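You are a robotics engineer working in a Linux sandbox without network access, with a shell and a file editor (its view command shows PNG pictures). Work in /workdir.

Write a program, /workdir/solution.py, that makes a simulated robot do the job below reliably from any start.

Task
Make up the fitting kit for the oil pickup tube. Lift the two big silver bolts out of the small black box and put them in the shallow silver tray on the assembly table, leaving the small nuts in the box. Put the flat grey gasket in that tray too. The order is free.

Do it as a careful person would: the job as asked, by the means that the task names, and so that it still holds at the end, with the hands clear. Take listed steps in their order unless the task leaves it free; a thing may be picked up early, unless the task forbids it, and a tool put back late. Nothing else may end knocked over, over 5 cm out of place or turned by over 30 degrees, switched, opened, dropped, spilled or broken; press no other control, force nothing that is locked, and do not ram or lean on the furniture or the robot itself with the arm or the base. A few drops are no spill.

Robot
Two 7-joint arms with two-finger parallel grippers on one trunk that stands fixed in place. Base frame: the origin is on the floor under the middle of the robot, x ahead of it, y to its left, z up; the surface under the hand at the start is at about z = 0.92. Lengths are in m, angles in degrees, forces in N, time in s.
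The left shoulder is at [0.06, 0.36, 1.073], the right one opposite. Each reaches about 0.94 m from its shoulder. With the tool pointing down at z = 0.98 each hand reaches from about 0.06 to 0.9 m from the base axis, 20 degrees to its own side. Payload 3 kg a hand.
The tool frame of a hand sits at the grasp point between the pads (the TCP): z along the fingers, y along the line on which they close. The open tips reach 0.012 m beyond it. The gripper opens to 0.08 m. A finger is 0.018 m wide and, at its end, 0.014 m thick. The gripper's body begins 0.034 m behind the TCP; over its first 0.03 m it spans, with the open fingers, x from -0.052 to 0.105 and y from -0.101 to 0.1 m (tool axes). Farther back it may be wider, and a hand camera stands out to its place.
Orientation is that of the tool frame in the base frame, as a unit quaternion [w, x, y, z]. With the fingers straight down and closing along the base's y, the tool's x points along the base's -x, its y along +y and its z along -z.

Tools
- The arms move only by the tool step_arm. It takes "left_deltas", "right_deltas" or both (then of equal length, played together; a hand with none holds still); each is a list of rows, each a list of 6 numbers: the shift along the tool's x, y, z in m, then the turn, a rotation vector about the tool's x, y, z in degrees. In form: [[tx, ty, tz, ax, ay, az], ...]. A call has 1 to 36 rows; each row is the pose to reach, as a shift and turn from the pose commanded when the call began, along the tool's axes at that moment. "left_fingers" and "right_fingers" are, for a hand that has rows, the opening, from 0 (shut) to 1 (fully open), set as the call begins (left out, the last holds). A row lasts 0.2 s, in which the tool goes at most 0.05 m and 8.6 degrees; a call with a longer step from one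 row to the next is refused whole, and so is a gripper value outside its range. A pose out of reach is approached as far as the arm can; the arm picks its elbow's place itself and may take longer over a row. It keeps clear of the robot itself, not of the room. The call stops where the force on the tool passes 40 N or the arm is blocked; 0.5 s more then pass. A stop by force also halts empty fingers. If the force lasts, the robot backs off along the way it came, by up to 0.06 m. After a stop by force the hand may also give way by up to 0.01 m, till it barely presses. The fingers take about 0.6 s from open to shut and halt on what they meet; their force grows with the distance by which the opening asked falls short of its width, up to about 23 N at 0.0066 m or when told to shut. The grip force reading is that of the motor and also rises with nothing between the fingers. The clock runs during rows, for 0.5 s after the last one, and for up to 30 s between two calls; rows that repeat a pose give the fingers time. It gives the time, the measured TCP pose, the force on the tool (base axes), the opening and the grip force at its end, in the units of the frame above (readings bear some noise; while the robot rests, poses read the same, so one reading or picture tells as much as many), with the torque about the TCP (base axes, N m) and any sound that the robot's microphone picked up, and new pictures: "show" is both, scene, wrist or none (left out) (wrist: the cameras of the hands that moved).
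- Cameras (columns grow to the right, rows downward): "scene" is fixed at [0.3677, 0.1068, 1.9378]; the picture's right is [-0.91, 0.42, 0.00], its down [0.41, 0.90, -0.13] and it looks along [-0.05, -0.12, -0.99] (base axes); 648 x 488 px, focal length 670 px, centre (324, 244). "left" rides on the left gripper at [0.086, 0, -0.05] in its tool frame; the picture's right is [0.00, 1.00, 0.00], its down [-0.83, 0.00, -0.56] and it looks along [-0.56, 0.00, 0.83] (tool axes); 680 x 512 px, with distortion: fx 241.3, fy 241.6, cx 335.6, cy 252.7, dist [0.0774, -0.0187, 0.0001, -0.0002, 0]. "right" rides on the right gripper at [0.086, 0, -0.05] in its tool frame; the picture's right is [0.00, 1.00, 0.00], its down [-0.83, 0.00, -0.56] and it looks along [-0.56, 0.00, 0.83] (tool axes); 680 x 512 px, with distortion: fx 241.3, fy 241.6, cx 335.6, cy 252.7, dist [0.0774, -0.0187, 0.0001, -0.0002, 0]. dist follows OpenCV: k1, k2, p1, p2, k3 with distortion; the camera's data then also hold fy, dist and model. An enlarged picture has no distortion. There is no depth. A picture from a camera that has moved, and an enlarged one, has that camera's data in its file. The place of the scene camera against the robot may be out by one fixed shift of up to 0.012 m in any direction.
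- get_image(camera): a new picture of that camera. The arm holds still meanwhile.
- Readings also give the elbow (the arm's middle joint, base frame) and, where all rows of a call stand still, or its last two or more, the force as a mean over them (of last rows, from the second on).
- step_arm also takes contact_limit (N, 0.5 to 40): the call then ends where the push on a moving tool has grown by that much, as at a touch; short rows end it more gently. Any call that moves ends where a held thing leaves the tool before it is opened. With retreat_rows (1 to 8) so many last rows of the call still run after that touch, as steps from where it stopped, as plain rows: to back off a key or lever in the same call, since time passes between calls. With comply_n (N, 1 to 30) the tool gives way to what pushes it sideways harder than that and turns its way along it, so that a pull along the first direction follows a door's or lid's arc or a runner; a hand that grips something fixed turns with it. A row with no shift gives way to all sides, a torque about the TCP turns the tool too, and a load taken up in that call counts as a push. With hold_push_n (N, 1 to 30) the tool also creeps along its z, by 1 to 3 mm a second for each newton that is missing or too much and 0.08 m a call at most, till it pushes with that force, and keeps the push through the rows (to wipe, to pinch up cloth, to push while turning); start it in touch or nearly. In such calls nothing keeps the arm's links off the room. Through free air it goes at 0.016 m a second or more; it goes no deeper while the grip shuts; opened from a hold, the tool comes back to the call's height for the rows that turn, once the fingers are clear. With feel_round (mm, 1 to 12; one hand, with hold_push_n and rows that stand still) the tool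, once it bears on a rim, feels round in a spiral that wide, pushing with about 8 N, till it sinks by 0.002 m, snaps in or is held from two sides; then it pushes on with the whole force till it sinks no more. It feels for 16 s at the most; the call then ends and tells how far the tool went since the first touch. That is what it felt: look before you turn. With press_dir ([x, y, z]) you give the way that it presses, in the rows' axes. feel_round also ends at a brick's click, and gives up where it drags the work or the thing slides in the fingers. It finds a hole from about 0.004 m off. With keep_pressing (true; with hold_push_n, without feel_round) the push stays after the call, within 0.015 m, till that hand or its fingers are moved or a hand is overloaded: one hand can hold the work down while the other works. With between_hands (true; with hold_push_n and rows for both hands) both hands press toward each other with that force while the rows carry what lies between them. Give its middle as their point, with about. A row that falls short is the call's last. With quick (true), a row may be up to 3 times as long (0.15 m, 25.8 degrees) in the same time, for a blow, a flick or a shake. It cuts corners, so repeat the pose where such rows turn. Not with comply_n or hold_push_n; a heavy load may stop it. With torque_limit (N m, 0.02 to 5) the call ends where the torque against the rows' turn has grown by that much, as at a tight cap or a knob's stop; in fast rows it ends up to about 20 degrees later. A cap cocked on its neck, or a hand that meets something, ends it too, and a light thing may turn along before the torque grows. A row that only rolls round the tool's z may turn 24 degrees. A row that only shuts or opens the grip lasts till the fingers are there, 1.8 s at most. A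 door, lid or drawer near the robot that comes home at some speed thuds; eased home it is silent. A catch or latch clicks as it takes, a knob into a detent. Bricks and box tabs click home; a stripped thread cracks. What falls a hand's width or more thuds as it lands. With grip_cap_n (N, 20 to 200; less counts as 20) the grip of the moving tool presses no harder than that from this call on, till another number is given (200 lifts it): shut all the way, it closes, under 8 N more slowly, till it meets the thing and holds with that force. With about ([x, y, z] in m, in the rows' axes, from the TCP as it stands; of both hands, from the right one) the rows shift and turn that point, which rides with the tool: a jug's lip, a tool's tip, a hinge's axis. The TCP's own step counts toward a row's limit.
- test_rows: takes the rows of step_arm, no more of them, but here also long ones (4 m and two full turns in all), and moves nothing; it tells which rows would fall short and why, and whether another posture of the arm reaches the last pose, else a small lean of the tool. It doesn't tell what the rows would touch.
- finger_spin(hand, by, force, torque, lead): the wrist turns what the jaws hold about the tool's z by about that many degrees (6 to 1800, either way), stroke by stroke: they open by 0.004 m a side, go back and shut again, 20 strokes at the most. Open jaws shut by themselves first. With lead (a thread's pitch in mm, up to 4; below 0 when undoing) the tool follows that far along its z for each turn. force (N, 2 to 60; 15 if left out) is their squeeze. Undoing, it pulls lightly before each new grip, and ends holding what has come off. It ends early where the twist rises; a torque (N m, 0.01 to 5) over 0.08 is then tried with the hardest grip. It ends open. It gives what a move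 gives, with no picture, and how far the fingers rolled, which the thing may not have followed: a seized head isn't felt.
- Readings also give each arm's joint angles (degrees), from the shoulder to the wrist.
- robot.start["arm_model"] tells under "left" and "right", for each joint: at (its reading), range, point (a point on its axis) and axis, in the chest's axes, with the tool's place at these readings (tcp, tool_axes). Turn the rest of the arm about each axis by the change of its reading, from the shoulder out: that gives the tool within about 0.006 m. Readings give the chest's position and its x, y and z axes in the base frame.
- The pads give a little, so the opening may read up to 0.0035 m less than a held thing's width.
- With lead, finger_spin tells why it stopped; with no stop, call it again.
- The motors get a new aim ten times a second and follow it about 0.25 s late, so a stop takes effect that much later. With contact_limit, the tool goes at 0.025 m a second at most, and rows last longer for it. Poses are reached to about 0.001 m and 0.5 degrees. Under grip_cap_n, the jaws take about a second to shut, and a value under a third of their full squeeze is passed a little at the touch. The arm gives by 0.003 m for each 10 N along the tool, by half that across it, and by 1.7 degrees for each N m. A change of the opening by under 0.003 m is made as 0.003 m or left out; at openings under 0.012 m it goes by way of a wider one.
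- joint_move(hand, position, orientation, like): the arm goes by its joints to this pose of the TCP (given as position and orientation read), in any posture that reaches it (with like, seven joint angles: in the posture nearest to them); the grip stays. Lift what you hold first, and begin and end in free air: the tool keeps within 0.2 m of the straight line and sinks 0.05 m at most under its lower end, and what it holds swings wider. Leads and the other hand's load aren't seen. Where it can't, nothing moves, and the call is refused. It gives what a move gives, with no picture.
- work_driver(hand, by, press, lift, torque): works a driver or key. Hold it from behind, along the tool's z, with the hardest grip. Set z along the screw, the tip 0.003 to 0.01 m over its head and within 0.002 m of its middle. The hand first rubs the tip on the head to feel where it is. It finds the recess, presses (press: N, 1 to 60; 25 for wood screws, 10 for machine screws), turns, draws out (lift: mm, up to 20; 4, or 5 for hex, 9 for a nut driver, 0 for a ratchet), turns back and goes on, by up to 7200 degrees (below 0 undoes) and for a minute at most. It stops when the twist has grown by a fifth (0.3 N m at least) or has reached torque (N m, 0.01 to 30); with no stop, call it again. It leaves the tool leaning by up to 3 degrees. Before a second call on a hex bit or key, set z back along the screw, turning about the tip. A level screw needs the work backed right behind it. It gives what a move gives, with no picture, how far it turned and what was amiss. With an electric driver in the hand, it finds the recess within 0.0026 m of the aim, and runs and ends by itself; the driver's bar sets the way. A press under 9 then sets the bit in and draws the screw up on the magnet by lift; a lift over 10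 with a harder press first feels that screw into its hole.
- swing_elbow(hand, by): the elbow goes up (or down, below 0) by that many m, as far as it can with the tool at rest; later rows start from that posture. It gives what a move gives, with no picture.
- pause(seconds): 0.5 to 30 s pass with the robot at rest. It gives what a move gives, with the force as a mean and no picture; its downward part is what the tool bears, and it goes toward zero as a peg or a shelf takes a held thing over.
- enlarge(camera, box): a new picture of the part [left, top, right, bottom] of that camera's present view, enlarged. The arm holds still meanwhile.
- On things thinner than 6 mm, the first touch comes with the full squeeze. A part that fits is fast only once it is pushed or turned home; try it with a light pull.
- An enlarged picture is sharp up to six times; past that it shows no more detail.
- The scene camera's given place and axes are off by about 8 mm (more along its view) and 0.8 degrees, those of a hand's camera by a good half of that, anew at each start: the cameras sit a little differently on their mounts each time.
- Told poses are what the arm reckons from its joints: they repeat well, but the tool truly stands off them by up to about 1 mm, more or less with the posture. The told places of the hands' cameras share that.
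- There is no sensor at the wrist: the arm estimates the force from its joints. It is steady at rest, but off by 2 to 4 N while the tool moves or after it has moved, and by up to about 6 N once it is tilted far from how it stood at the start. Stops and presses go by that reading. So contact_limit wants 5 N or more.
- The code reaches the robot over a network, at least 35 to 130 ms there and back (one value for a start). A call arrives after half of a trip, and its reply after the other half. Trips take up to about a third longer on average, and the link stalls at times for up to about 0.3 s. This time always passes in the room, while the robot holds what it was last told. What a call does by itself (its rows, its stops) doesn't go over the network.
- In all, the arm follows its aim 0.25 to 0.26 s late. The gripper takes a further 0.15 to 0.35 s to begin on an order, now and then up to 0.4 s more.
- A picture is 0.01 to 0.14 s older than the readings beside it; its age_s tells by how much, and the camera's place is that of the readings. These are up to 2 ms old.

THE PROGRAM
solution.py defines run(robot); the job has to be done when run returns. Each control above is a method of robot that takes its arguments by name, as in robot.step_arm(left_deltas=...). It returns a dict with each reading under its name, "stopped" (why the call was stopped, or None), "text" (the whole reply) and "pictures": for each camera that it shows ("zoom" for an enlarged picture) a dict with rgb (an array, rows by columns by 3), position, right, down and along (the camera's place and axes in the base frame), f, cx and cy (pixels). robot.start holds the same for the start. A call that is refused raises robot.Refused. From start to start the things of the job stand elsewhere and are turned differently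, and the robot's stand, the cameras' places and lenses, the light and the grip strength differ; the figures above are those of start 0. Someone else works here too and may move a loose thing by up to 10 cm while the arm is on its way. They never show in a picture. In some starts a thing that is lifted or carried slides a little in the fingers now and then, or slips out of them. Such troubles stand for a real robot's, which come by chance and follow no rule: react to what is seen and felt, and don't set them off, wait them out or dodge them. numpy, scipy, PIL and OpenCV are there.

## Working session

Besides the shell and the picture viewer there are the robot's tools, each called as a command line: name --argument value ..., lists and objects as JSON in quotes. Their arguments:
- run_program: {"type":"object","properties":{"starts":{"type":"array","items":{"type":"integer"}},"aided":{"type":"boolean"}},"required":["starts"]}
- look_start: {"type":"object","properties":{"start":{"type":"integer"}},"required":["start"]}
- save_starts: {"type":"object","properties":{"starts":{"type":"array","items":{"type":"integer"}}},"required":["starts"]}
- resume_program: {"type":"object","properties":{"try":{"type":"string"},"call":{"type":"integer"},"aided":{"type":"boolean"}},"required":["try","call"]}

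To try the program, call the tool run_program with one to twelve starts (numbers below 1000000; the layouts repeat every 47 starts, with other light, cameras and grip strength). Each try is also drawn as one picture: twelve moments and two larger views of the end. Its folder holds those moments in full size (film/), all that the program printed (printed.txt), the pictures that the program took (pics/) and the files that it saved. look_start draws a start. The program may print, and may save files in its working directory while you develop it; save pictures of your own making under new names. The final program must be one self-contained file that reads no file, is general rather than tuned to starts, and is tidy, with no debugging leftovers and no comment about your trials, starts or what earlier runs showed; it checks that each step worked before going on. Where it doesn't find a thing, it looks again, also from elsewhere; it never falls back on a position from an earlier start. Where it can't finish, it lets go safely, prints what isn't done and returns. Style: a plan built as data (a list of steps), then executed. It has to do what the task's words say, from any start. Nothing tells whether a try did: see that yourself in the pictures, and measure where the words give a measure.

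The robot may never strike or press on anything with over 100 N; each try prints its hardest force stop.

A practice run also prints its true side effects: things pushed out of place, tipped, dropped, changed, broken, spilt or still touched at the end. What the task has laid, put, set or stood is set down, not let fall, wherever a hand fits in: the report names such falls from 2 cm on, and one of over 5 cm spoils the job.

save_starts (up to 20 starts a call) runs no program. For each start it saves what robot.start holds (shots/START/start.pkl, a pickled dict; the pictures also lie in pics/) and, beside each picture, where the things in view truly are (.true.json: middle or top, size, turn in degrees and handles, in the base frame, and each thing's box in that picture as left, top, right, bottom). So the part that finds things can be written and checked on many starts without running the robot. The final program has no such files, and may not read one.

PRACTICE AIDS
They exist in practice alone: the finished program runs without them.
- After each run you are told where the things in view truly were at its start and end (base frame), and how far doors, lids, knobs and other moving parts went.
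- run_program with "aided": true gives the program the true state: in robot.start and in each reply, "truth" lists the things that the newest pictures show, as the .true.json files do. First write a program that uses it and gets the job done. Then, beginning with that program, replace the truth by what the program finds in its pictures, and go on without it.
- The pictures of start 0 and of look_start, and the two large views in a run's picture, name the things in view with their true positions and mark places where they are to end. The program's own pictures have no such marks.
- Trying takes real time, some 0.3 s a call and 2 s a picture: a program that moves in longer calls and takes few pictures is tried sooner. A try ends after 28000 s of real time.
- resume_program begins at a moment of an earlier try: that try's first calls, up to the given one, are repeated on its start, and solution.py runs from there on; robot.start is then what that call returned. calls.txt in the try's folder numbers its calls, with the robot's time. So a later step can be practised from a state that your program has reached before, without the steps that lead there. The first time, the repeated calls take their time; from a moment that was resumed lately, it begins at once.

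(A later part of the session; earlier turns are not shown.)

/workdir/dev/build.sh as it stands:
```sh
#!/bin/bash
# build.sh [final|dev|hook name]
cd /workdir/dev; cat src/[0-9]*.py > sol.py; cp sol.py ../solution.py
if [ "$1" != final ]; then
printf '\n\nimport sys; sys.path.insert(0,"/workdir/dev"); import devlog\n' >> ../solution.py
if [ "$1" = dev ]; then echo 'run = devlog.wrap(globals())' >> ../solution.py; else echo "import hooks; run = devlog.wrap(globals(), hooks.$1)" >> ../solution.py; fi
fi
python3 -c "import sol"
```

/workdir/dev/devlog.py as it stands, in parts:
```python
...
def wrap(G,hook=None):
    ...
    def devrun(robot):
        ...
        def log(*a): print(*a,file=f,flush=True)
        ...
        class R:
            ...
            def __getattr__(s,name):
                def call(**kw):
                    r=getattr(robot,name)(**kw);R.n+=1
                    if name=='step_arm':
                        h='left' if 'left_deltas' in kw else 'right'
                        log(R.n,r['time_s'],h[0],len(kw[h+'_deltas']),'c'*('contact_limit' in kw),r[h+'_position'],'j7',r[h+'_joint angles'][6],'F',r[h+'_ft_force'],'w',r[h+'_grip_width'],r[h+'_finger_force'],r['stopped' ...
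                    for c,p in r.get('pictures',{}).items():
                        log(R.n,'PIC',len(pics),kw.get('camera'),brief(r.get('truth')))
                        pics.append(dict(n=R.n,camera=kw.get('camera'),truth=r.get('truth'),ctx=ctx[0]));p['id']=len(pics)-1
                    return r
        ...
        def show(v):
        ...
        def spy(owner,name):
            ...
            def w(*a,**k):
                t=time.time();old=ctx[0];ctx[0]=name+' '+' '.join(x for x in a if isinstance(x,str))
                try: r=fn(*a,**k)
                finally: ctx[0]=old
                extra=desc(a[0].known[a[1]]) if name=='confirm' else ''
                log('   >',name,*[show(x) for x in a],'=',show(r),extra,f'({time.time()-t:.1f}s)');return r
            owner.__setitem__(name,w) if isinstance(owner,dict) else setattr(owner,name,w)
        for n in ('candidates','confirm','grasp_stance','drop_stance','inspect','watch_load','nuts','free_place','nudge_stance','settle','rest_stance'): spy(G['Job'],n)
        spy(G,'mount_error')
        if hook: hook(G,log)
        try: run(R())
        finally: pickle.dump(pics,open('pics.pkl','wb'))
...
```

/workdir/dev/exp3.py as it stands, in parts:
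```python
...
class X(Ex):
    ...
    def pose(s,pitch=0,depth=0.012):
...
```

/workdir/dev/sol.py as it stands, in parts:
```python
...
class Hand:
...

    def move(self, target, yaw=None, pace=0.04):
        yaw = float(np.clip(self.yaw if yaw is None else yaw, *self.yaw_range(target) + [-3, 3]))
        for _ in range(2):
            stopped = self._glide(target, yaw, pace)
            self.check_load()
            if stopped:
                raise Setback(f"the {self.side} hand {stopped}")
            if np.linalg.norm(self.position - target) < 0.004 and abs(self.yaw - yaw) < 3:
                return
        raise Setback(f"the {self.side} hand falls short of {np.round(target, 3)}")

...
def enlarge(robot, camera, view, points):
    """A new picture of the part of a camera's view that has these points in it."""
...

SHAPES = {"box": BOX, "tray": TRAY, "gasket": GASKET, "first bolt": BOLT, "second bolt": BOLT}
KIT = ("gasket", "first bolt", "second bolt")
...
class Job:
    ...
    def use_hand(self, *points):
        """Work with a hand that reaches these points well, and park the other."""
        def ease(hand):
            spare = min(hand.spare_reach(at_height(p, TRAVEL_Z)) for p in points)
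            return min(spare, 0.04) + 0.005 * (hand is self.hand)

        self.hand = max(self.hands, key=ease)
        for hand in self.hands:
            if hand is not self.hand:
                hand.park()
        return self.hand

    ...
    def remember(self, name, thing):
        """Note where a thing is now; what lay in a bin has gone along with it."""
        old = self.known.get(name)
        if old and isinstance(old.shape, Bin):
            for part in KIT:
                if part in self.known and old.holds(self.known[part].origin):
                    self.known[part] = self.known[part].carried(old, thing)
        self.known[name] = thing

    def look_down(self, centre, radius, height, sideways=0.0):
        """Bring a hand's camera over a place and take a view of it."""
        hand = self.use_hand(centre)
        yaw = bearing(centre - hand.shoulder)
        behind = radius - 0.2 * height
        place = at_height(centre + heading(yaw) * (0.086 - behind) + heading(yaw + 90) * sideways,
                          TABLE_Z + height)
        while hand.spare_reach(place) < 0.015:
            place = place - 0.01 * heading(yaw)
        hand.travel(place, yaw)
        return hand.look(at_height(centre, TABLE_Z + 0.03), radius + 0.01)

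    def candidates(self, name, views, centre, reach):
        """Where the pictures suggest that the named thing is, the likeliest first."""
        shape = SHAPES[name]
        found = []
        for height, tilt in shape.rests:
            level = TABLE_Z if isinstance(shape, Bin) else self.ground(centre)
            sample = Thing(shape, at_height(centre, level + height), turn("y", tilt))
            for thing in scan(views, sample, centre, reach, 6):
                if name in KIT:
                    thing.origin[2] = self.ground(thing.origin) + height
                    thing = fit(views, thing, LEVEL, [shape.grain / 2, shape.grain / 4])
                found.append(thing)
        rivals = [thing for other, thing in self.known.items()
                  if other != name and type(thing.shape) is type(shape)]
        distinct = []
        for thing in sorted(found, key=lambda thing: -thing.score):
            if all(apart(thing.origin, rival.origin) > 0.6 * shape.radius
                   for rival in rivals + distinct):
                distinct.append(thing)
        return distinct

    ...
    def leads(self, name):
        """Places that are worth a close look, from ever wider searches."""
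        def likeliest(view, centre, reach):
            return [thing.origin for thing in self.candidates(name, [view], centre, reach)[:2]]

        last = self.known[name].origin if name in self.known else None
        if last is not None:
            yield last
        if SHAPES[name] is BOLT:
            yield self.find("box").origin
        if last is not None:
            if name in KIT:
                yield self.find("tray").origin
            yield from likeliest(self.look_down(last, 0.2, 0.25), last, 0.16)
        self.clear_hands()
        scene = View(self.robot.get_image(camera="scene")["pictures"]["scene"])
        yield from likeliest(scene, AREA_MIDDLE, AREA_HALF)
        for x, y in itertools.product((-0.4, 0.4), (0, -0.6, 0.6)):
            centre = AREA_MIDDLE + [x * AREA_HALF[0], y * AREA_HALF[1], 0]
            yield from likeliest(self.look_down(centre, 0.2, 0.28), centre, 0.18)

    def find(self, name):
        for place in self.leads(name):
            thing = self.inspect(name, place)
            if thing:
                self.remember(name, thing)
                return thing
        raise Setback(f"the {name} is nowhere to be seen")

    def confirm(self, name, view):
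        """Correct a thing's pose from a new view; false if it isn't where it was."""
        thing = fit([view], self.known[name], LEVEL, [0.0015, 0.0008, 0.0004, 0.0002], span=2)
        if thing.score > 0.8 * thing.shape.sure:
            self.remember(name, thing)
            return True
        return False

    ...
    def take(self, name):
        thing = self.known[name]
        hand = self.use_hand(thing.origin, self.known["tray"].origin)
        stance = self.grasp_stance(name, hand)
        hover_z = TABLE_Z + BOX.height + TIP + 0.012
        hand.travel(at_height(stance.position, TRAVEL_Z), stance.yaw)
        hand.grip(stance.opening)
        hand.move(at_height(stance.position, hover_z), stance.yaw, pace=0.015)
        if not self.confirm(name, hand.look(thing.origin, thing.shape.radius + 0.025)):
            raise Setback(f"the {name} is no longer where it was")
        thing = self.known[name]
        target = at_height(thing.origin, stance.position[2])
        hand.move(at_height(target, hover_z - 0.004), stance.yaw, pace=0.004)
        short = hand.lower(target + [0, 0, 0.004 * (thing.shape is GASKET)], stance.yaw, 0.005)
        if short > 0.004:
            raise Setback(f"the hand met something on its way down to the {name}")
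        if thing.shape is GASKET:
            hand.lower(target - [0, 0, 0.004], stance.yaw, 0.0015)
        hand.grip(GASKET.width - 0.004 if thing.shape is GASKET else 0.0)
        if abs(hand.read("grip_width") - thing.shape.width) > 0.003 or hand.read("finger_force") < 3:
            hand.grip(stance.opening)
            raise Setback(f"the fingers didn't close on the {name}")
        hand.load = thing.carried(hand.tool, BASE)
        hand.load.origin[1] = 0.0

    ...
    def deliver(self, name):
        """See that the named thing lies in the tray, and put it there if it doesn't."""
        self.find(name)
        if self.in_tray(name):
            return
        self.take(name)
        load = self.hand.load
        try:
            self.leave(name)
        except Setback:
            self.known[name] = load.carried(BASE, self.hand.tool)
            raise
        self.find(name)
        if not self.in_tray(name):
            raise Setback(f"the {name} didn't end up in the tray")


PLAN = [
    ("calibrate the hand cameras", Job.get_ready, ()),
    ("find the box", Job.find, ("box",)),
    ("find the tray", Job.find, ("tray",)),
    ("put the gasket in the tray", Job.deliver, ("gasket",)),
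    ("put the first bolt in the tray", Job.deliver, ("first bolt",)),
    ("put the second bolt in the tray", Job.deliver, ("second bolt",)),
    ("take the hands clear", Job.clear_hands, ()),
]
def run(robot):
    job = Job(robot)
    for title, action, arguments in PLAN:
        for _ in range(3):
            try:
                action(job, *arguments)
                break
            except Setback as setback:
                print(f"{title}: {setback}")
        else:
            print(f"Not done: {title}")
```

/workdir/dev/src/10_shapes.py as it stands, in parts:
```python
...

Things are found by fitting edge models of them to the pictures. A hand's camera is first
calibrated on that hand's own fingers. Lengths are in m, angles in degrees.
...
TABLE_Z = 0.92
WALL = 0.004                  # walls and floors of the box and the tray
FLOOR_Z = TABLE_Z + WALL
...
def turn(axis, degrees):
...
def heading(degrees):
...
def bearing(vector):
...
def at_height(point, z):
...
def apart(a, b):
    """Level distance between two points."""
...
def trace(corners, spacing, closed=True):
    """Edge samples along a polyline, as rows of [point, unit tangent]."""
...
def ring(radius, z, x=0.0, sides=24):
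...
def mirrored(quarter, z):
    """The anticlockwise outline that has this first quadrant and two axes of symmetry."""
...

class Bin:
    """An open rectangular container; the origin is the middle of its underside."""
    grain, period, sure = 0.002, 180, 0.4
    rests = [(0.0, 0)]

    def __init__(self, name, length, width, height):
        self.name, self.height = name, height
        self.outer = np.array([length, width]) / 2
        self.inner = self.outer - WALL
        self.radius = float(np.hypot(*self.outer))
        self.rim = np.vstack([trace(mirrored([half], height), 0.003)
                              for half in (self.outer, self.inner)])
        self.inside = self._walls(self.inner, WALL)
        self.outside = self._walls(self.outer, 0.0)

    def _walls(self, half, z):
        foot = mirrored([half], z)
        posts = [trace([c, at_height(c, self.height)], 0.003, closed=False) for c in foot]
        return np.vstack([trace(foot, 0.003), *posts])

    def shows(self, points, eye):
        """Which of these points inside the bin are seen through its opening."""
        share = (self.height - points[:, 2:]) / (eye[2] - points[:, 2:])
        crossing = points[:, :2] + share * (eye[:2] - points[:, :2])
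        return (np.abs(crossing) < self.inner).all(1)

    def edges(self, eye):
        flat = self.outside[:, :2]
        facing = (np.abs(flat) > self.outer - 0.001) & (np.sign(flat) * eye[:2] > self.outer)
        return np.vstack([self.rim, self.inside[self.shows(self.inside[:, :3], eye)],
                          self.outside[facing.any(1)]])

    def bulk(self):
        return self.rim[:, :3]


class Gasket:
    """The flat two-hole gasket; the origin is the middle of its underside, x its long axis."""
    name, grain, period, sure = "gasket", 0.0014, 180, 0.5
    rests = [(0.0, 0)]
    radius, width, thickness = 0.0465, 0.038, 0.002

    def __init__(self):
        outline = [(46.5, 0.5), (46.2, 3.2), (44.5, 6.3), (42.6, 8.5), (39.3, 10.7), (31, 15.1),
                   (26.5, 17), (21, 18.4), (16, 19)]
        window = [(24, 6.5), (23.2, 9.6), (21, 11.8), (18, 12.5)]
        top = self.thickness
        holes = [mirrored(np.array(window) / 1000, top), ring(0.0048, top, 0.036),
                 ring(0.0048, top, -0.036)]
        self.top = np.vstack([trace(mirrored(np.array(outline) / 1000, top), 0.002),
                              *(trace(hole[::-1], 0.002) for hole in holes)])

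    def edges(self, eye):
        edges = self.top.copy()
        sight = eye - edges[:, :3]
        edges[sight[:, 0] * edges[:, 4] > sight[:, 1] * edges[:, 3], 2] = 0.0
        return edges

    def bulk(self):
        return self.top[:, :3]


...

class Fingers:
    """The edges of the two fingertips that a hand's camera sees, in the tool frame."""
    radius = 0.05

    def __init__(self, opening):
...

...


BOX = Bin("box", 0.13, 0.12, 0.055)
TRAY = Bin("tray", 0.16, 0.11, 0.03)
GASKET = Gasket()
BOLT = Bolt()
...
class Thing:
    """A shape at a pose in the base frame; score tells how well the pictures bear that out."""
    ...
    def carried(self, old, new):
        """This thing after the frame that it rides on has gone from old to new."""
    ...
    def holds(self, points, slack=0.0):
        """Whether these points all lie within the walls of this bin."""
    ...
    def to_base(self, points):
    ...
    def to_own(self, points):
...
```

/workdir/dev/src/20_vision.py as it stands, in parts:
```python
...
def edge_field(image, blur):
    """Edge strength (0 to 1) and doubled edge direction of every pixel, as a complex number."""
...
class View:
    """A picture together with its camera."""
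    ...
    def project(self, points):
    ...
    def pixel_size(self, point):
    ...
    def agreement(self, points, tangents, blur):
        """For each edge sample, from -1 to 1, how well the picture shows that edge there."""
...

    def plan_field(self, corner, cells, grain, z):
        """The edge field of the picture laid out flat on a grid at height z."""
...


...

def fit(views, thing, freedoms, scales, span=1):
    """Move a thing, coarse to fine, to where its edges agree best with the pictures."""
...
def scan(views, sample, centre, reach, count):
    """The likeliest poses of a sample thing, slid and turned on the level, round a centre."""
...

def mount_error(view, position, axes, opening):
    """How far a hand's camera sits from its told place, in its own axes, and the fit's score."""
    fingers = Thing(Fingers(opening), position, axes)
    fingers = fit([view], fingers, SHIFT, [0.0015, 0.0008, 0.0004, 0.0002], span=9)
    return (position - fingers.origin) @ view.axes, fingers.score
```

View /workdir/dev/m.png

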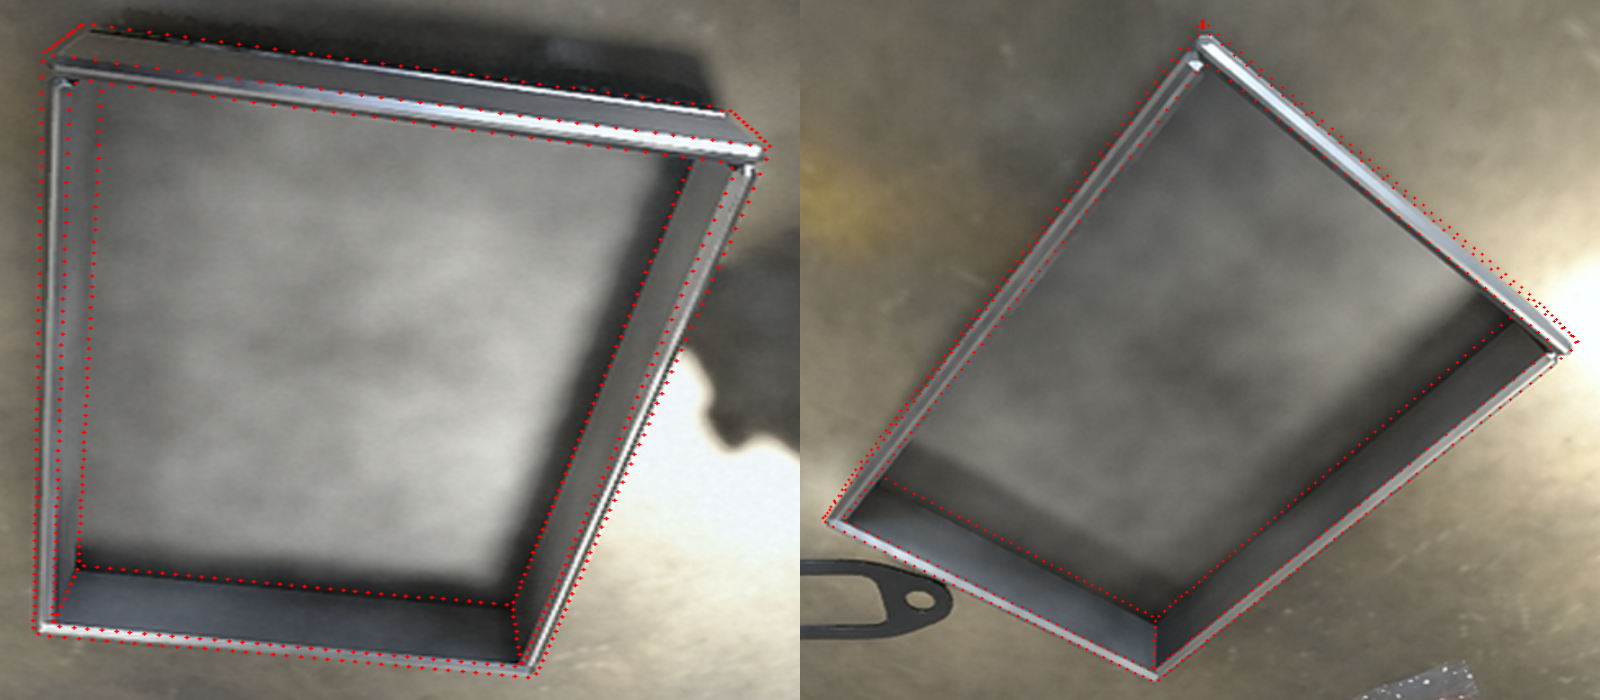

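```bash
cd /workdir/dev; python3 - <<'E'
import re
p='src/10_shapes.py';s=open(p).read()
a=s.index('class Bin:');b=s.index('class Gasket:')
s=s[:a]+'''class Bin:
    """An open rectangular container with a rounded rim; the origin is under its middle."""
    grain, period, sure = 0.002, 180, 0.3
    rests = [(0.0, 0)]

    def __init__(self, name, length, width, height):
        self.name, self.height = name, height
        self.outer = np.array([length, width]) / 2
        self.inner = self.outer - WALL
        self.radius = float(np.hypot(*self.outer))
        self.rim = trace(mirrored([self.outer - WALL / 2], height - WALL / 2), 0.003)
        self.inside = self._walls(self.inner, WALL)
        self.outside = self._walls(self.outer - 0.0005, 0.0005)

    def _walls(self, half, z):
        foot = mirrored([half], z)
        posts = [trace([c, at_height(c, self.height - WALL)], 0.003, closed=False) for c in foot]
        return np.vstack([trace(foot, 0.003), *posts])

    def shows(self, points, eye):
        """Which of these points inside the bin are seen through its opening."""
        share = (self.height - points[:, 2:]) / (eye[2] - points[:, 2:])
        crossing = points[:, :2] + share * (eye[:2] - points[:, :2])
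        return (np.abs(crossing) < self.inner).all(1)

    def edges(self, eye):
        across = np.cross(self.rim[:, :3] - eye, self.rim[:, 3:])
        across *= WALL / 2 / np.linalg.norm(across, axis=1)[:, None]
        rim = [self.rim + np.c_[side * across, np.zeros_like(across)] for side in (-1, 0, 1)]
        flat = self.outside[:, :2]
        facing = (np.abs(flat) > self.outer - 0.001) & (np.sign(flat) * eye[:2] > self.outer)
        return np.vstack([*rim, self.inside[self.shows(self.inside[:, :3], eye)],
                          self.outside[facing.any(1)]])

    def bulk(self):
        return np.vstack([trace(mirrored([half], self.height), 0.004)[:, :3]
                          for half in (self.outer, self.inner)])


'''+s[b:]
s=s.replace('radius, width, thickness = 0.0465, 0.038, 0.002','radius, width, thickness = 0.0465, 0.038, 0.0015').replace('"gasket", 0.0014, 180, 0.5','"gasket", 0.0014, 180, 0.4')
s=s.replace('''class Fingers:''','''class TableEdge:
    """A stretch of the table's edge; x runs along it and y onto the table."""
    name, sure = "table edge", 0.4

    def __init__(self, radius):
        self.radius = radius

    def edges(self, eye):
        return trace([(-self.radius, 0, 0), (self.radius, 0, 0)], self.radius / 40, closed=False)


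class Fingers:''')
open(p,'w').write(s)

p='src/20_vision.py';s=open(p).read()
a=s.index('    def plan_field');b=s.index('def fit(')
s=s[:a]+'''    def plan(self, corner, cells, grain, z):
        """The picture laid out flat on a grid at height z, and which cells it covers."""
        x, y = (corner[i] + (np.arange(2 * cells[i]) - 0.5) * grain / 2 for i in (0, 1))
        grid = np.stack([*np.meshgrid(x, y), np.full((len(y), len(x)), z)], -1)
        pixels = self.project(grid).astype(np.float32)
        blur = max(0.3, 0.25 * grain / self.pixel_size(grid.mean((0, 1))))
        flat = cv2.remap(cv2.GaussianBlur(self.image, (0, 0), blur), pixels, None,
                         cv2.INTER_LINEAR, borderMode=cv2.BORDER_REPLICATE)
        covered = ((pixels >= 0) & (pixels < self.size)).all(-1)[::2, ::2]
        return cv2.resize(flat, covered.shape[::-1], interpolation=cv2.INTER_AREA), covered

    def plan_field(self, corner, cells, grain, z):
        flat, covered = self.plan(corner, cells, grain, z)
        return edge_field(flat, 0.9) * covered


# Which of x, y, z and the turns about them a fit may change.
LEVEL, SHIFT, SIDEWAYS, FREE = (0, 1, 5), (0, 1, 2), (1, 5), (0, 1, 2, 3, 4, 5)
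FINE = [0.0015, 0.0008, 0.0004, 0.0002]


'''+s[b:]
s=s.replace('SHIFT, [0.0015, 0.0008, 0.0004, 0.0002], span=9','SHIFT, FINE, span=9')
s=s.replace('''def mount_error(''','''def table_edge(views, point):
    """The long straight edge to the right of a point that all views put at the table's height."""
    guesses = [Thing(TableEdge(0.15), at_height(point - [0.05, gap, 0], TABLE_Z), np.eye(3))
               for gap in np.arange(0.04, 0.4, 0.08)]
    lines = [fit(views, guess, SIDEWAYS, FINE, span=28) for guess in guesses]
    for line in lines:
        line.score = min(view.agreement(*line.edges(view.eye), 1.4).mean() for view in views)
    return max(lines, key=lambda line: line.score)


def marks(views, centre, reach):
    """Points of the table round a centre where every view shows sharp detail: something is there."""
    grain = 0.002
    corner, cells = centre[:2] - reach, [int(2 * reach / grain)] * 2
    busy = True
    for view in views:
        flat, covered = view.plan(corner, cells, grain, TABLE_Z + 0.01)
        detail = cv2.GaussianBlur(flat, (0, 0), 0.8) - cv2.GaussianBlur(flat, (0, 0), 2.0)
        sharp = (np.abs(detail.mean(2)) > 0.06) & covered
        busy = busy & ndimage.binary_dilation(sharp, iterations=2)
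    rows, columns = np.nonzero(ndimage.binary_opening(busy, iterations=2)[::4, ::4])
    return np.c_[corner + np.c_[columns, rows] * 4 * grain, np.full(len(rows), TABLE_Z)]


def mount_error(''')
open(p,'w').write(s)
E
cat > src/30_hand.py <<'E'
# ---------------------------------------------------------------- hands

TIP = 0.0122                  # how far the fingertips reach beyond the TCP
PALM = 0.034                  # how far behind the TCP the gripper's body begins
FINGER_WIDTH = 0.018
FULL_OPENING = 0.08
TRAVEL_Z = TABLE_Z + 0.11     # an empty hand clears the work from here up
TOUCH_N = 7
SQUEEZE_N = 20


class Setback(Exception):
    """Something didn't go as intended; the step may be tried again."""


def pointing_down(yaw):
    return np.stack([-heading(yaw), heading(yaw + 90), [0, 0, -1]], 1)


def clearance(points, position, yaw, opening):
    """The least gap between these points and a hand that has come straight down to a pose."""
    x, y, z = ((points - position) @ pointing_down(yaw)).T
    y = np.abs(y)
    thickness = np.interp(TIP - z, [0, 0.036], [0.0145, 0.0265])
    parts = [(np.abs(x) - 0.01, np.maximum(opening / 2 - y, y - opening / 2 - thickness), z - TIP),
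             (np.abs(x) - 0.033, y - 0.102, z + PALM),
             (np.maximum(x - 0.106, -x - 0.053), y - 0.035, z + PALM)]
    gaps = np.array(parts)
    gaps = np.linalg.norm(np.maximum(gaps, 0), axis=1) + np.minimum(gaps.max(1), 0)
    return float(gaps.min(initial=1.0))


class Hand:
    """One arm, always with its fingers pointing down, and the camera that it carries."""

    def __init__(self, robot, side):
        self.robot, self.side, self.reading = robot, side, robot.start
        self.sign = 1 if side == "left" else -1
        self.shoulder = np.add(robot.start["chest position"],
                               robot.start["arm_model"][side]["point"][0])
        self.first_view, self.first_tool = View(robot.start["pictures"][side]), self.tool
        self.mount_error = None
        self.load = None          # the held thing, in the tool frame

    def read(self, name):
        return self.reading[f"{self.side}_{name}"]

    @property
    def position(self):
        return np.array(self.read("position"))

    @property
    def tool(self):
        axes = Rotation.from_quat(np.roll(self.read("orientation"), -1)).as_matrix()
        return Thing(None, self.position, axes)

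    @property
    def yaw(self):
        """The turn about the vertical, counted on past half a turn as the wrist has made it."""
        rough = bearing(self.position - self.shoulder) + self.sign * self.read("joint angles")[6]
        return rough + (bearing(-self.tool.axes[:, 0]) - rough + 180) % 360 - 180

    @property
    def gripping(self):
        return self.read("finger_force") > 3 and self.read("grip_width") > 0.005

    def spare_reach(self, point):
        """How much farther the arm could stretch with its TCP at this point."""
        wrist = apart(point, self.shoulder) - 0.088, point[2] + 0.207 - self.shoulder[2]
        return 0.708 - float(np.hypot(*wrist))

    def yaw_range(self, point):
        return bearing(point - self.shoulder) + np.sort(self.sign * np.array([-195, 105]))

    def yaws(self, point, like, every):
        """The turns that the wrist can make at a point, so many degrees apart from a given one."""
        low, high = self.yaw_range(point)
        return np.arange(low + (like - low) % every, high, every)

    def _step(self, rows, **options):
        self.reading = self.robot.step_arm(**{f"{self.side}_deltas": rows}, **options)

    def _glide(self, target, yaw, pace, **options):
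        """Head for a pose in a straight line; returns why the arm stopped on the way, if it did."""
        for _ in range(8):
            tool, swing = self.tool, yaw - self.yaw
            way = target - tool.origin
            share = 1 / max(1, np.linalg.norm(way) / (35 * pace), abs(swing) / 160)
            axes = pointing_down(yaw - swing * (1 - share))
            shift = way @ tool.axes * share
            twist = Rotation.from_matrix(tool.axes.T @ axes).as_rotvec(degrees=True)
            rows = int(max(np.linalg.norm(shift) / pace, np.linalg.norm(twist) / 8)) + 1
            self._step(np.outer(np.arange(1, rows + 1) / rows, [*shift, *twist]).tolist(), **options)
            if self.reading["stopped"] or share == 1:
                break
        stopped = self.reading["stopped"]
        self._check_load()
        return stopped

    def _check_load(self):
        if self.load is not None and not self.gripping:
            self.grip(0.0)
            if not self.gripping:
                name, self.load = self.load.shape.name, None
                self.grip(0.02)
                raise Setback(f"the {name} slipped out of the fingers")

    def move(self, target, yaw=None, pace=0.04, within=0.004):
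        yaw = float(np.clip(self.yaw if yaw is None else yaw, *self.yaw_range(target) + [-8, 8]))
        for _ in range(2):
            stopped = self._glide(target, yaw, pace)
            if stopped:
                raise Setback(f"the {self.side} hand stopped: {stopped}")
            if np.linalg.norm(self.position - target) < within and abs(self.yaw - yaw) < 3:
                return
        raise Setback(f"the {self.side} hand falls short of {np.round(target, 3)}")

    def rise(self, z):
        if self.position[2] < z - 0.002:
            self.move(at_height(self.position, z), pace=0.015)

    def travel(self, target, yaw):
        self.rise(TRAVEL_Z)
        self.move(target, yaw)

    def park(self):
        place = at_height(self.shoulder + [0.32, 0.14 * self.sign, 0], TABLE_Z + 0.3)
        if np.linalg.norm(self.position - place) > 0.01:
            self.travel(place, 0)

    def lower(self, target, yaw, pace):
        """Go down gently until the target or a touch; returns how far short of it the hand is."""
        self._glide(target, yaw, pace, contact_limit=TOUCH_N)
        return self.position[2] - target[2]

    def touch_down(self, target, yaw):
        """Feel for the surface that is expected at the target; returns how much higher it is."""
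        if self.lower(target + [0, 0, 0.005], yaw, 0.005) < 0.002:
            self.lower(target - [0, 0, 0.005], yaw, 0.0015)
        return self.position[2] - target[2]

    def grip(self, opening):
        self._step([[0] * 6] * 6, grip_cap_n=SQUEEZE_N,
                   **{f"{self.side}_fingers": min(1.0, opening / FULL_OPENING)})

    def look(self, centre, radius):
        """An enlarged view of a level disc."""
        rim = self.first_tool.to_base(self.tool.to_own(centre + ring(radius, 0.0)))
        pixels, size = self.first_view.project(rim), self.first_view.size
        low = np.clip(pixels.min(0), 0, size - 40)
        high = np.clip(pixels.max(0), low + 40, size)
        reply = self.robot.enlarge(camera=self.side, box=[int(v) for v in (*low, *high)])
        return View(reply["pictures"]["zoom"],
                    np.zeros(3) if self.mount_error is None else self.mount_error)

    def calibrate(self):
        """Find the camera's true place on the hand from where the open fingers show."""
        if self.read("grip_width") < FULL_OPENING - 0.005:
            self.grip(FULL_OPENING)
        tool = self.tool
        error, score = mount_error(self.look(tool.origin, 0.065), tool.origin, tool.axes,
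                                   self.read("grip_width"))
        if score < 0.4:
            self.move(self.position, self.yaw - 30 * self.sign)
            raise Setback(f"the {self.side} camera doesn't show the fingers clearly")
        self.mount_error = error


E
cat > src/35_stance.py <<'E'
# ---------------------------------------------------------------- choosing where a hand goes

BASE = Thing(None, np.zeros(3), np.eye(3))
PERCH = 0.010                 # how far inside the table's edge the gasket's middle is left
BRINK = FINGER_WIDTH / 2 + 0.0035     # how far outside that edge the fingers then come down
RUN_IN = 0.03                 # the last stretch to the edge is square to it and at least this long


@dataclass
class Stance:
    """A pose and an opening for a hand; the higher the merit, the better."""
    position: np.ndarray
    yaw: float
    opening: float
    merit: float = 0.0


def best_of(stances, purpose):
    if not stances:
        raise Setback(f"there is no way for the hand to {purpose}")
    return max(stances, key=lambda stance: stance.merit)


def along(poses, count):
    """Poses (x, y, z, yaw), so many to each leg of a way."""
    return np.vstack([np.linspace(a, b, count) for a, b in zip(poses, poses[1:])])


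def footprint(load, pose):
    """Where points given in the tool frame are on the level when the hand is at a pose."""
    return (pose[:3] + load @ pointing_down(pose[3]).T)[:, :2]


def slide_route(hand, gasket, edge, spots, solid, clutter):
    """The stances through which fingertips pressed on the gasket slide it to one of these spots."""
    start = at_height(gasket.origin, TABLE_Z + GASKET.thickness + TIP)
    swing = (edge.yaw - gasket.yaw) % 180 - 90
    hazards = [(points, cKDTree(points[:, :2]), weight)
               for points, weight in ((solid, 1.0), (clutter, 0.25))]
    routes = []
    for twist, opening in ((0, 0.018), (90, 0.038)):
        for yaw in hand.yaws(start, gasket.yaw + twist, 180):
            outline = (gasket.bulk()[::4] - start) @ pointing_down(yaw)
            for spot, run_in, early in itertools.product(spots, (RUN_IN, 0.08, 0.16), (1, 0)):
                end = at_height(spot, start[2])
                low, high = hand.yaw_range(end)
                corner = end + run_in * edge.axes[:, 1]
                if not low < yaw + swing < high or min(map(hand.spare_reach, (corner, end))) < 0.005:
                    continue
                poses = [[*start, yaw], [*corner, yaw + early * swing],
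                         [*end + RUN_IN * edge.axes[:, 1], yaw + swing], [*end, yaw + swing]]
                way = along(poses, 10)
                swept = np.array([footprint(outline, pose) for pose in way])
                cost = 0.01 * (apart(start, corner) + run_in) + 1e-5 * twist + 0.0002 * (1 - early)
                for points, tree, weight in hazards:
                    gaps = tree.query(swept)[0].min(1)
                    room = [clearance(points, pose[:3], pose[3], opening) for pose in way[::2]]
                    tight = np.maximum(0.02 - gaps, 0), weight * np.maximum(0.012 - np.array(room), 0)
                    cost += weight * sum(lack.max() + lack.mean() for lack in tight)
                routes.append((cost, [Stance(np.array(p[:3]), p[3], opening) for p in poses]))
    if not routes:
        raise Setback("there is no way to slide the gasket to the table's edge")
    return min(routes, key=lambda route: route[0])[1]


def overhang_stance(hand, gasket, edge, solid):
    """A grasp across the end of the gasket that juts over the edge; None if too little does."""
    outward = gasket.axes[:, 0] * -np.sign(gasket.axes[:, 0] @ edge.axes[:, 1])
    sine, cosine = np.abs(outward @ edge.axes[:, :2])
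    opening = GASKET.width + 0.012
    offset = (edge.to_own(gasket.origin)[1] + BRINK + 0.04 * sine) / max(cosine, 0.01)
    if offset > 0.03:
        return None
    position = at_height(gasket.origin + offset * outward, TABLE_Z + 0.0015)
    return best_of([Stance(position, yaw, opening,
                           min(clearance(solid, position, yaw, opening), 0.004)
                           + 0.001 * (heading(yaw) @ outward))
                    for yaw in hand.yaws(position, gasket.yaw, 180)], "grasp the gasket")


def bolt_stance(hand, bolt, lowest, solid):
    """The grasp on a bolt's shank that keeps the hand clearest of everything else."""
    if bolt.upright:
        position = bolt.origin + [0, 0, BOLT.tip_z - 0.005]
        yaws = hand.yaws(position, 0, 5)
    else:
        position = at_height(bolt.origin, lowest)
        yaws = hand.yaws(position, bearing(bolt.axes[:, 2]), 180)
    stances = []
    for yaw, play in itertools.product(yaws, (0.004, 0.005, 0.007)):
        opening = BOLT.width + 2 * play
        room = clearance(solid, position, yaw, opening)
        strain = abs(yaw - bearing(position - hand.shoulder))
        stances.append(Stance(position, yaw, opening, min(room, 0.008) + 0.8 * play - 1e-5 * strain))
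    return best_of(stances, "grasp the bolt")


def leaving_stance(hand, tray, solid):
    """A place in the tray with room for both the hand's load and the opening fingers."""
    load, tree = hand.load.bulk(), cKDTree(solid[:, :2])
    opening = hand.read("grip_width") + 0.008
    z = FLOOR_Z + max(load[:, 2].max(), TIP)
    stances = []
    for yaw, u, v in itertools.product(hand.yaws(tray.origin, tray.yaw, 15),
                                       np.linspace(-0.05, 0.05, 11), np.linspace(-0.024, 0.024, 7)):
        position = at_height(tray.to_base([u, v, 0]) - pointing_down(yaw) @ hand.load.origin, z)
        if hand.spare_reach(position + [0, 0, 0.06]) > 0:
            room = min(clearance(solid, position, yaw, opening), 0.008,
                       tree.query(footprint(load, np.r_[position, yaw]))[0].min() / 2)
            stances.append(Stance(position, yaw, opening,
                                  room - 0.03 * np.hypot(u, v) - 1e-5 * abs(yaw - hand.yaw)))
    return best_of(stances, "reach into the tray")


E
cat > src/40_job.py <<'E'
# ---------------------------------------------------------------- the job

SHAPES = {"box": BOX, "tray": TRAY, "gasket": GASKET, "first bolt": BOLT, "second bolt": BOLT}
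KIT = ("gasket", "first bolt", "second bolt")
AREA_MIDDLE, AREA_HALF = np.array([0.55, 0.0, TABLE_Z]), np.array([0.35, 0.42])


class Job:
    def __init__(self, robot):
        self.robot = robot
        self.hands = [Hand(robot, "right"), Hand(robot, "left")]
        self.hand = self.hands[0]
        self.known = {}

    # ---- hands

    def use_hand(self, *points):
        """Work with a hand that reaches these points well, and park the other."""
        def ease(hand):
            spare = min(hand.spare_reach(at_height(p, TRAVEL_Z)) for p in points)
            return min(spare, 0.04) + 0.005 * (hand is self.hand) + (hand.load is not None)

        self.hand = max(self.hands, key=ease)
        for hand in self.hands:
            if hand is not self.hand:
                hand.park()
        return self.hand

    def get_ready(self):
        for hand in self.hands:
            if hand.mount_error is None:
                hand.calibrate()

    def let_go(self):
        """Set whatever is held down on what is under it."""
        hand = self.hand
        if hand.load is not None:
            hand.touch_down(at_height(hand.position, TABLE_Z + TIP), hand.yaw)
            hand.load = None
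            hand.grip(hand.read("grip_width") + 0.01)

    def clear_hands(self):
        for hand in self.hands:
            if hand.load is None:
                hand.park()

    # ---- finding things

    def bin_at(self, point):
        bins = [thing for thing in self.known.values() if isinstance(thing.shape, Bin)]
        return next((thing for thing in bins if thing.holds(point)), None)

    def ground(self, point):
        return FLOOR_Z if self.bin_at(point) else TABLE_Z

    def obstacles(self, name):
        return np.vstack([thing.bulk() for other, thing in self.known.items() if other != name])

    def in_tray(self, name):
        return self.known["tray"].holds(self.known[name].bulk(), slack=0.003)

    def remember(self, name, thing):
        """Note where a thing is now; what lay in a bin has gone along with it."""
        old = self.known.get(name)
        if old and isinstance(old.shape, Bin):
            for part in KIT:
                if part in self.known and old.holds(self.known[part].origin):
                    self.known[part] = self.known[part].carried(old, thing)
        self.known[name] = thing

    def scene_view(self):
        self.clear_hands()
        return View(self.robot.get_image(camera="scene")["pictures"]["scene"])

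    def look_down(self, centre, radius, height, sideways=0.0):
        """Bring a hand's camera over a place and take a view of it."""
        hand = self.use_hand(centre)
        yaw = bearing(centre - hand.shoulder)
        behind = radius - 0.2 * height
        place = at_height(centre + heading(yaw) * (0.086 - behind) + heading(yaw + 90) * sideways,
                          TABLE_Z + height)
        while hand.spare_reach(place) < 0.015:
            place = place - 0.01 * heading(yaw)
        hand.travel(place, yaw)
        return hand.look(at_height(centre, TABLE_Z + 0.03), radius + 0.01)

    def candidates(self, name, views, centre, reach):
        """Where the pictures suggest that the named thing is, the likeliest first."""
        shape = SHAPES[name]
        found = []
        for height, tilt in shape.rests:
            level = self.ground(centre) if name in KIT else TABLE_Z
            sample = Thing(shape, at_height(centre, level + height), turn("y", tilt))
            for thing in scan(views, sample, centre, reach, 6):
                if name in KIT:
                    thing.origin[2] = self.ground(thing.origin) + height
                    thing = fit(views, thing, LEVEL, [shape.grain, shape.grain / 2, shape.grain / 4])
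                found.append(thing)
        rivals = [thing for other, thing in self.known.items()
                  if other != name and type(thing.shape) is type(shape)]
        distinct = []
        for thing in sorted(found, key=lambda thing: -thing.score):
            if all(apart(thing.origin, rival.origin) > 0.6 * shape.radius
                   for rival in rivals + distinct):
                distinct.append(thing)
        return distinct

    def survey(self):
        """Get a rough idea from the scene camera of where the larger things are."""
        view = self.scene_view()
        for name in ("box", "tray", "gasket"):
            for thing in self.candidates(name, [view], AREA_MIDDLE, AREA_HALF)[:1]:
                self.known[name] = thing

    def inspect(self, name, place):
        """Look closely at a place; returns the things there that may be the named one."""
        shape = SHAPES[name]
        if shape is BOLT:
            holder = self.bin_at(place)
            place = holder.origin if holder else place
            views = [self.look_down(place, 0.075, 0.14, side) for side in (-0.035, 0.035)]
        else:
            views = [self.look_down(place, shape.radius + 0.04, 0.17)]
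        return [thing for thing in self.candidates(name, views, place, 0.075) if thing.sure]

    def leads(self, name):
        """Places that are worth a close look, from ever wider searches."""
        def likeliest(view, centre, reach):
            return [thing.origin for thing in self.candidates(name, [view], centre, reach)[:2]]

        last = self.known[name].origin if name in self.known else None
        if last is not None:
            yield last
        if SHAPES[name] is BOLT:
            yield self.find("box").origin
        if last is not None:
            if name in KIT:
                yield self.find("tray").origin
            yield from likeliest(self.look_down(last, 0.2, 0.25), last, 0.16)
        yield from likeliest(self.scene_view(), AREA_MIDDLE, AREA_HALF)
        for x, y in itertools.product((-0.4, 0.4), (0, -0.6, 0.6)):
            centre = AREA_MIDDLE + [x * AREA_HALF[0], y * AREA_HALF[1], 0]
            yield from likeliest(self.look_down(centre, 0.2, 0.28), centre, 0.18)

    def find(self, name):
        twins = [other for other, shape in SHAPES.items()
                 if shape is SHAPES[name] and other != name and other not in self.known]
        for place in self.leads(name):
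            things = self.inspect(name, place)
            for label, thing in zip([name, *twins], things):
                self.remember(label, thing)
            if things:
                return things[0]
        raise Setback(f"the {name} is nowhere to be seen")

    def confirm(self, name, view):
        """Correct a thing's pose from a new view; false if it isn't where it was."""
        thing = fit([view], self.known[name], LEVEL, FINE, span=3)
        if thing.score > 0.8 * thing.shape.sure:
            self.remember(name, thing)
            return True
        return False

    # ---- taking things

    def hover(self, name, stance, height):
        """Bring the hand over a stance and make sure that the thing is still there."""
        hand, thing = self.hand, self.known[name]
        hand.travel(at_height(stance.position, TRAVEL_Z), stance.yaw)
        hand.grip(stance.opening)
        hand.move(at_height(stance.position, TABLE_Z + height), stance.yaw, pace=0.015)
        view = hand.look(thing.origin, thing.shape.radius + 0.025)
        if not self.confirm(name, view):
            raise Setback(f"the {name} is no longer where it was")
        return view

    def grasp(self, name, stance):
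        hand, thing = self.hand, self.known[name]
        hand.move(at_height(stance.position, hand.position[2] - 0.004), stance.yaw, pace=0.004)
        if hand.lower(stance.position, stance.yaw, 0.005) > 0.004:
            raise Setback(f"the hand met something on its way down to the {name}")
        hand.grip(0.0)
        if not hand.gripping or abs(hand.read("grip_width") + 0.002 - thing.shape.width) > 0.004:
            hand.grip(stance.opening)
            raise Setback(f"the fingers didn't close on the {name}")
        hand.load = thing.carried(hand.tool, BASE)
        hand.load.origin[1] = 0.0

    def surroundings(self):
        """The table's edge near the gasket, and points of the unnamed things that lie around."""
        gasket = self.known["gasket"]
        centre = gasket.origin - [0, 0.08, 0]
        views = [self.look_down(centre, 0.25, 0.28, side) for side in (0.13, 0.23)]
        edge = table_edge(views, gasket.origin)
        if not edge.sure:
            raise Setback("the table's edge isn't to be seen")
        points = marks(views, centre, 0.3)
        named = cKDTree(np.vstack([thing.bulk()[:, :2] for thing in self.known.values()]))
        unnamed = (named.query(points[:, :2])[0] > 0.025) & (edge.to_own(points)[:, 1] > 0.018)
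        return edge, points[unnamed] + [0, 0, 0.05]

    def slide_to_edge(self, edge, clutter):
        """Slide the gasket under the fingertips until one of its ends juts over the edge."""
        gasket, tray = self.known["gasket"], self.known["tray"]
        hand = self.use_hand(gasket.origin, edge.origin)
        spots = [edge.to_base([x, PERCH, 0]) for x in edge.to_own(self.known["box"].origin)[0]
                 + np.arange(0, 0.5, 0.015)]
        spare = [max(min(h.spare_reach(spot) - 0.03, h.spare_reach(tray.origin)) for h in self.hands)
                 for spot in spots]
        spots = [spot for spot, s in zip(spots, spare) if s >= min(max(spare), 0.01)]
        first, *rest = slide_route(hand, gasket, edge, spots, self.obstacles("gasket"), clutter)
        self.hover("gasket", first, 0.055)
        seen = self.known["gasket"]
        if abs(hand.touch_down(at_height(seen.origin, first.position[2]),
                               first.yaw + (seen.yaw - gasket.yaw + 90) % 180 - 90)) > 0.003:
            raise Setback("the fingertips didn't come down on the gasket")
        pressed, riding = hand.position[2] - 0.0025, seen.carried(hand.tool, BASE)
        try:
            hand.move(at_height(hand.position, pressed), pace=0.002, within=0.008)
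            for stance in rest:
                hand.move(at_height(stance.position, pressed), stance.yaw, 0.008, within=0.008)
        finally:
            slid = riding.carried(BASE, hand.tool)
            self.known["gasket"] = Thing(GASKET, at_height(slid.origin, TABLE_Z), turn("z", slid.yaw))

    def take_gasket(self):
        """The gasket is too flat to be grasped on the table, so it is taken from the table's edge."""
        edge, clutter = self.surroundings()
        for _ in range(4):
            gasket, solid = self.known["gasket"], self.obstacles("gasket")
            if not overhang_stance(self.hand, gasket, edge, solid):
                self.slide_to_edge(edge, clutter)
                continue
            hand = self.use_hand(gasket.origin, self.known["tray"].origin)
            rough = overhang_stance(hand, gasket, edge, solid)
            view = self.hover("gasket", rough, 0.055)
            near = Thing(TableEdge(0.06), edge.to_base(edge.to_own(gasket.origin) * [1, 0, 0]), edge.axes)
            edge = fit([view], near, SIDEWAYS, FINE, span=3)
            if not edge.sure:
                raise Setback("the table's edge isn't where it seemed to be")
            stance = overhang_stance(hand, self.known["gasket"], edge, solid)
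            if stance:
                stance.yaw = rough.yaw + (stance.yaw - rough.yaw + 90) % 180 - 90
                self.grasp("gasket", stance)
                hand.rise(TABLE_Z + TIP + 0.005)
                hand.move(hand.position + RUN_IN * edge.axes[:, 1], pace=0.015)
                return
        raise Setback("the gasket doesn't slide far enough over the table's edge")

    def take_bolt(self, name):
        bolt = self.known[name]
        hand = self.use_hand(bolt.origin, self.known["tray"].origin)
        lowest = self.ground(bolt.origin) + TIP + 0.0015
        if self.known["box"].holds(bolt.origin):
            lowest = TABLE_Z + BOX.height - PALM + 0.001
        stance = bolt_stance(hand, bolt, lowest, self.obstacles(name))
        self.hover(name, stance, BOX.height + TIP + 0.012)
        stance.position = at_height(self.known[name].origin, stance.position[2])
        self.grasp(name, stance)

    # ---- leaving things

    def carry(self, name, stance):
        """Take the load over a stance, no higher than the rims on the way call for."""
        hand = self.hand
        reach = hand.read("grip_width") / 2 + 0.02
        load = np.vstack([hand.load.bulk(), [[0, reach, TIP], [0, -reach, TIP]]])
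        hang = load[:, 2].max() + 0.008
        low, high = TABLE_Z + TRAY.height + hang, TABLE_Z + BOX.height + hang
        way = along([[*hand.position, hand.yaw], [*stance.position, stance.yaw]], 40)
        tall = self.obstacles(name)
        tall = cKDTree(tall[tall[:, 2] > TABLE_Z + TRAY.height + 0.002, :2])
        blocked = [i for i, pose in enumerate(way) if tall.query(footprint(load, pose))[0].min() < 0.012]
        if blocked:
            hand.rise(high)
            past = way[min(blocked[-1] + 1, len(way) - 1)]
            hand.move(at_height(past, high), past[3], pace=0.025)
        if len(way) - 1 not in blocked:
            hand.move(at_height(hand.position, low), pace=0.015)
            hand.move(at_height(stance.position, low), stance.yaw, pace=0.025)

    def watch_load(self, view):
        """Correct where the held thing is in the fingers, as it may have slid."""
        hand = self.hand
        seen = fit([view], hand.load.carried(BASE, hand.tool), FREE, [0.003, *FINE[:3]])
        return seen.carried(hand.tool, BASE)

    def leave(self, name):
        hand = self.hand
        for _ in range(4):
            tray = self.known["tray"]
            stance = leaving_stance(hand, tray, self.obstacles(name))
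            self.carry(name, stance)
            view = hand.look(tray.origin + [0, 0, TRAY.height], TRAY.radius + 0.01)
            self.watch_load(view)
            if self.confirm("tray", view):
                break
            self.find("tray")
        else:
            raise Setback("the tray doesn't stay where it was seen")
        target = self.known["tray"].to_base(tray.to_own(stance.position))
        hand.move(at_height(target, hand.position[2]), stance.yaw, pace=0.004)
        if hand.touch_down(target, stance.yaw) > 0.012:
            raise Setback(f"the {name} met something on its way down into the tray")
        self.known[name], hand.load = hand.load.carried(BASE, hand.tool), None
        hand.grip(stance.opening)
        hand.rise(TRAVEL_Z)

    def deliver(self, name):
        """See that the named thing lies in the tray, and put it there if it doesn't."""
        if self.hand.load is None:
            self.find(name)
            if self.in_tray(name):
                return
            if name == "gasket":
                self.take_gasket()
            else:
                self.take_bolt(name)
        load = self.hand.load
        try:
            self.leave(name)
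        except Setback:
            self.known[name] = load.carried(BASE, self.hand.tool)
            raise
        self.find(name)
        if not self.in_tray(name):
            raise Setback(f"the {name} didn't end up in the tray")

    def check_kit(self):
        self.find("tray")
        view = self.look_down(self.known["tray"].origin, 0.075, 0.14)
        for name in KIT:
            if not (self.confirm(name, view) and self.in_tray(name)):
                self.deliver(name)


PLAN = [
    ("calibrate the hand cameras", Job.get_ready, ()),
    ("survey the table", Job.survey, ()),
    ("find the box", Job.find, ("box",)),
    ("find the tray", Job.find, ("tray",)),
    ("put the gasket in the tray", Job.deliver, ("gasket",)),
    ("put the first bolt in the tray", Job.deliver, ("first bolt",)),
    ("put the second bolt in the tray", Job.deliver, ("second bolt",)),
    ("check the kit", Job.check_kit, ()),
    ("take the hands clear", Job.clear_hands, ()),
]


def run(robot):
    job = Job(robot)
    for title, action, arguments in PLAN:
        for _ in range(4):
            try:
                action(job, *arguments)
                break
            except (Setback, robot.Refused) as setback:
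                print(f"{title}: {setback}")
        else:
            print(f"Not done: {title}")
            job.let_go()
E
python3 - <<'E'
p='/workdir/dev/devlog.py';s=open(p).read()
s=s.replace("spy(G,'mount_error')","for n in ('mount_error','table_edge','slide_route','overhang_stance','bolt_stance','leaving_stance','nudge_route'): spy(G,n)")
s=s.replace("log('   >',name,*[show(x) for x in a]","log('   >',name,*[show(x) for x in (a if not name.endswith(('stance','route')) else a[:3 if 'over' in name else 1])]")
open(p,'w').write(s)
E
./build.sh dev; grep -n "_step\b\|commanded" -r src | head
```

```text
src/30_hand.py:80:    def _step(self, rows, **options):
src/30_hand.py:93:            self._step(np.outer(np.arange(1, rows + 1) / rows, [*shift, *twist]).tolist(), **options)
src/30_hand.py:143:        self._step([[0] * 6] * 6, grip_cap_n=SQUEEZE_N,
```

```bash
cd /workdir/dev; python3 - <<'E'
p='src/30_hand.py';s=open(p).read()
s=s.replace("pace=0.04, within=0.004)","pace=0.04)").replace("< within and","< 0.004 and")
s=s.replace('''    def grip(self''','''    def press(self):
        """From a touch, bear down lightly; level moves then keep that push."""
        self._glide(self.position - [0, 0, 0.004], self.yaw, 0.002)

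    def grip(self''')
open(p,'w').write(s)
p='src/40_job.py';s=open(p).read()
s=s.replace('''        pressed, riding = hand.position[2] - 0.0025, seen.carried(hand.tool, BASE)
        try:
            hand.move(at_height(hand.position, pressed), pace=0.002, within=0.008)
            for stance in rest:
                hand.move(at_height(stance.position, pressed), stance.yaw, 0.008, within=0.008)
''','''        riding = seen.carried(hand.tool, BASE)
        hand.press()
        try:
            for stance in rest:
                hand.move(at_height(stance.position, hand.position[2]), stance.yaw, pace=0.008)
''')
open(p,'w').write(s)
E
./build.sh dev; cat > sum.py <<'E'
import sys,glob,re
for d in sorted(glob.glob(f'/workdir/runs/{sys.argv[1]}_start*'),key=lambda d:int(d.split('start')[-1])):
    L=open(d+'/log.txt').read().split('\n')
    print('==',d.split('/')[-1])
    for l in L:
        if re.search(sys.argv[2],l): print(re.sub(r'\s+',' ',l)[:int(sys.argv[3]) if len(sys.argv)>3 else 200])
E
```

```text
(no output)
```

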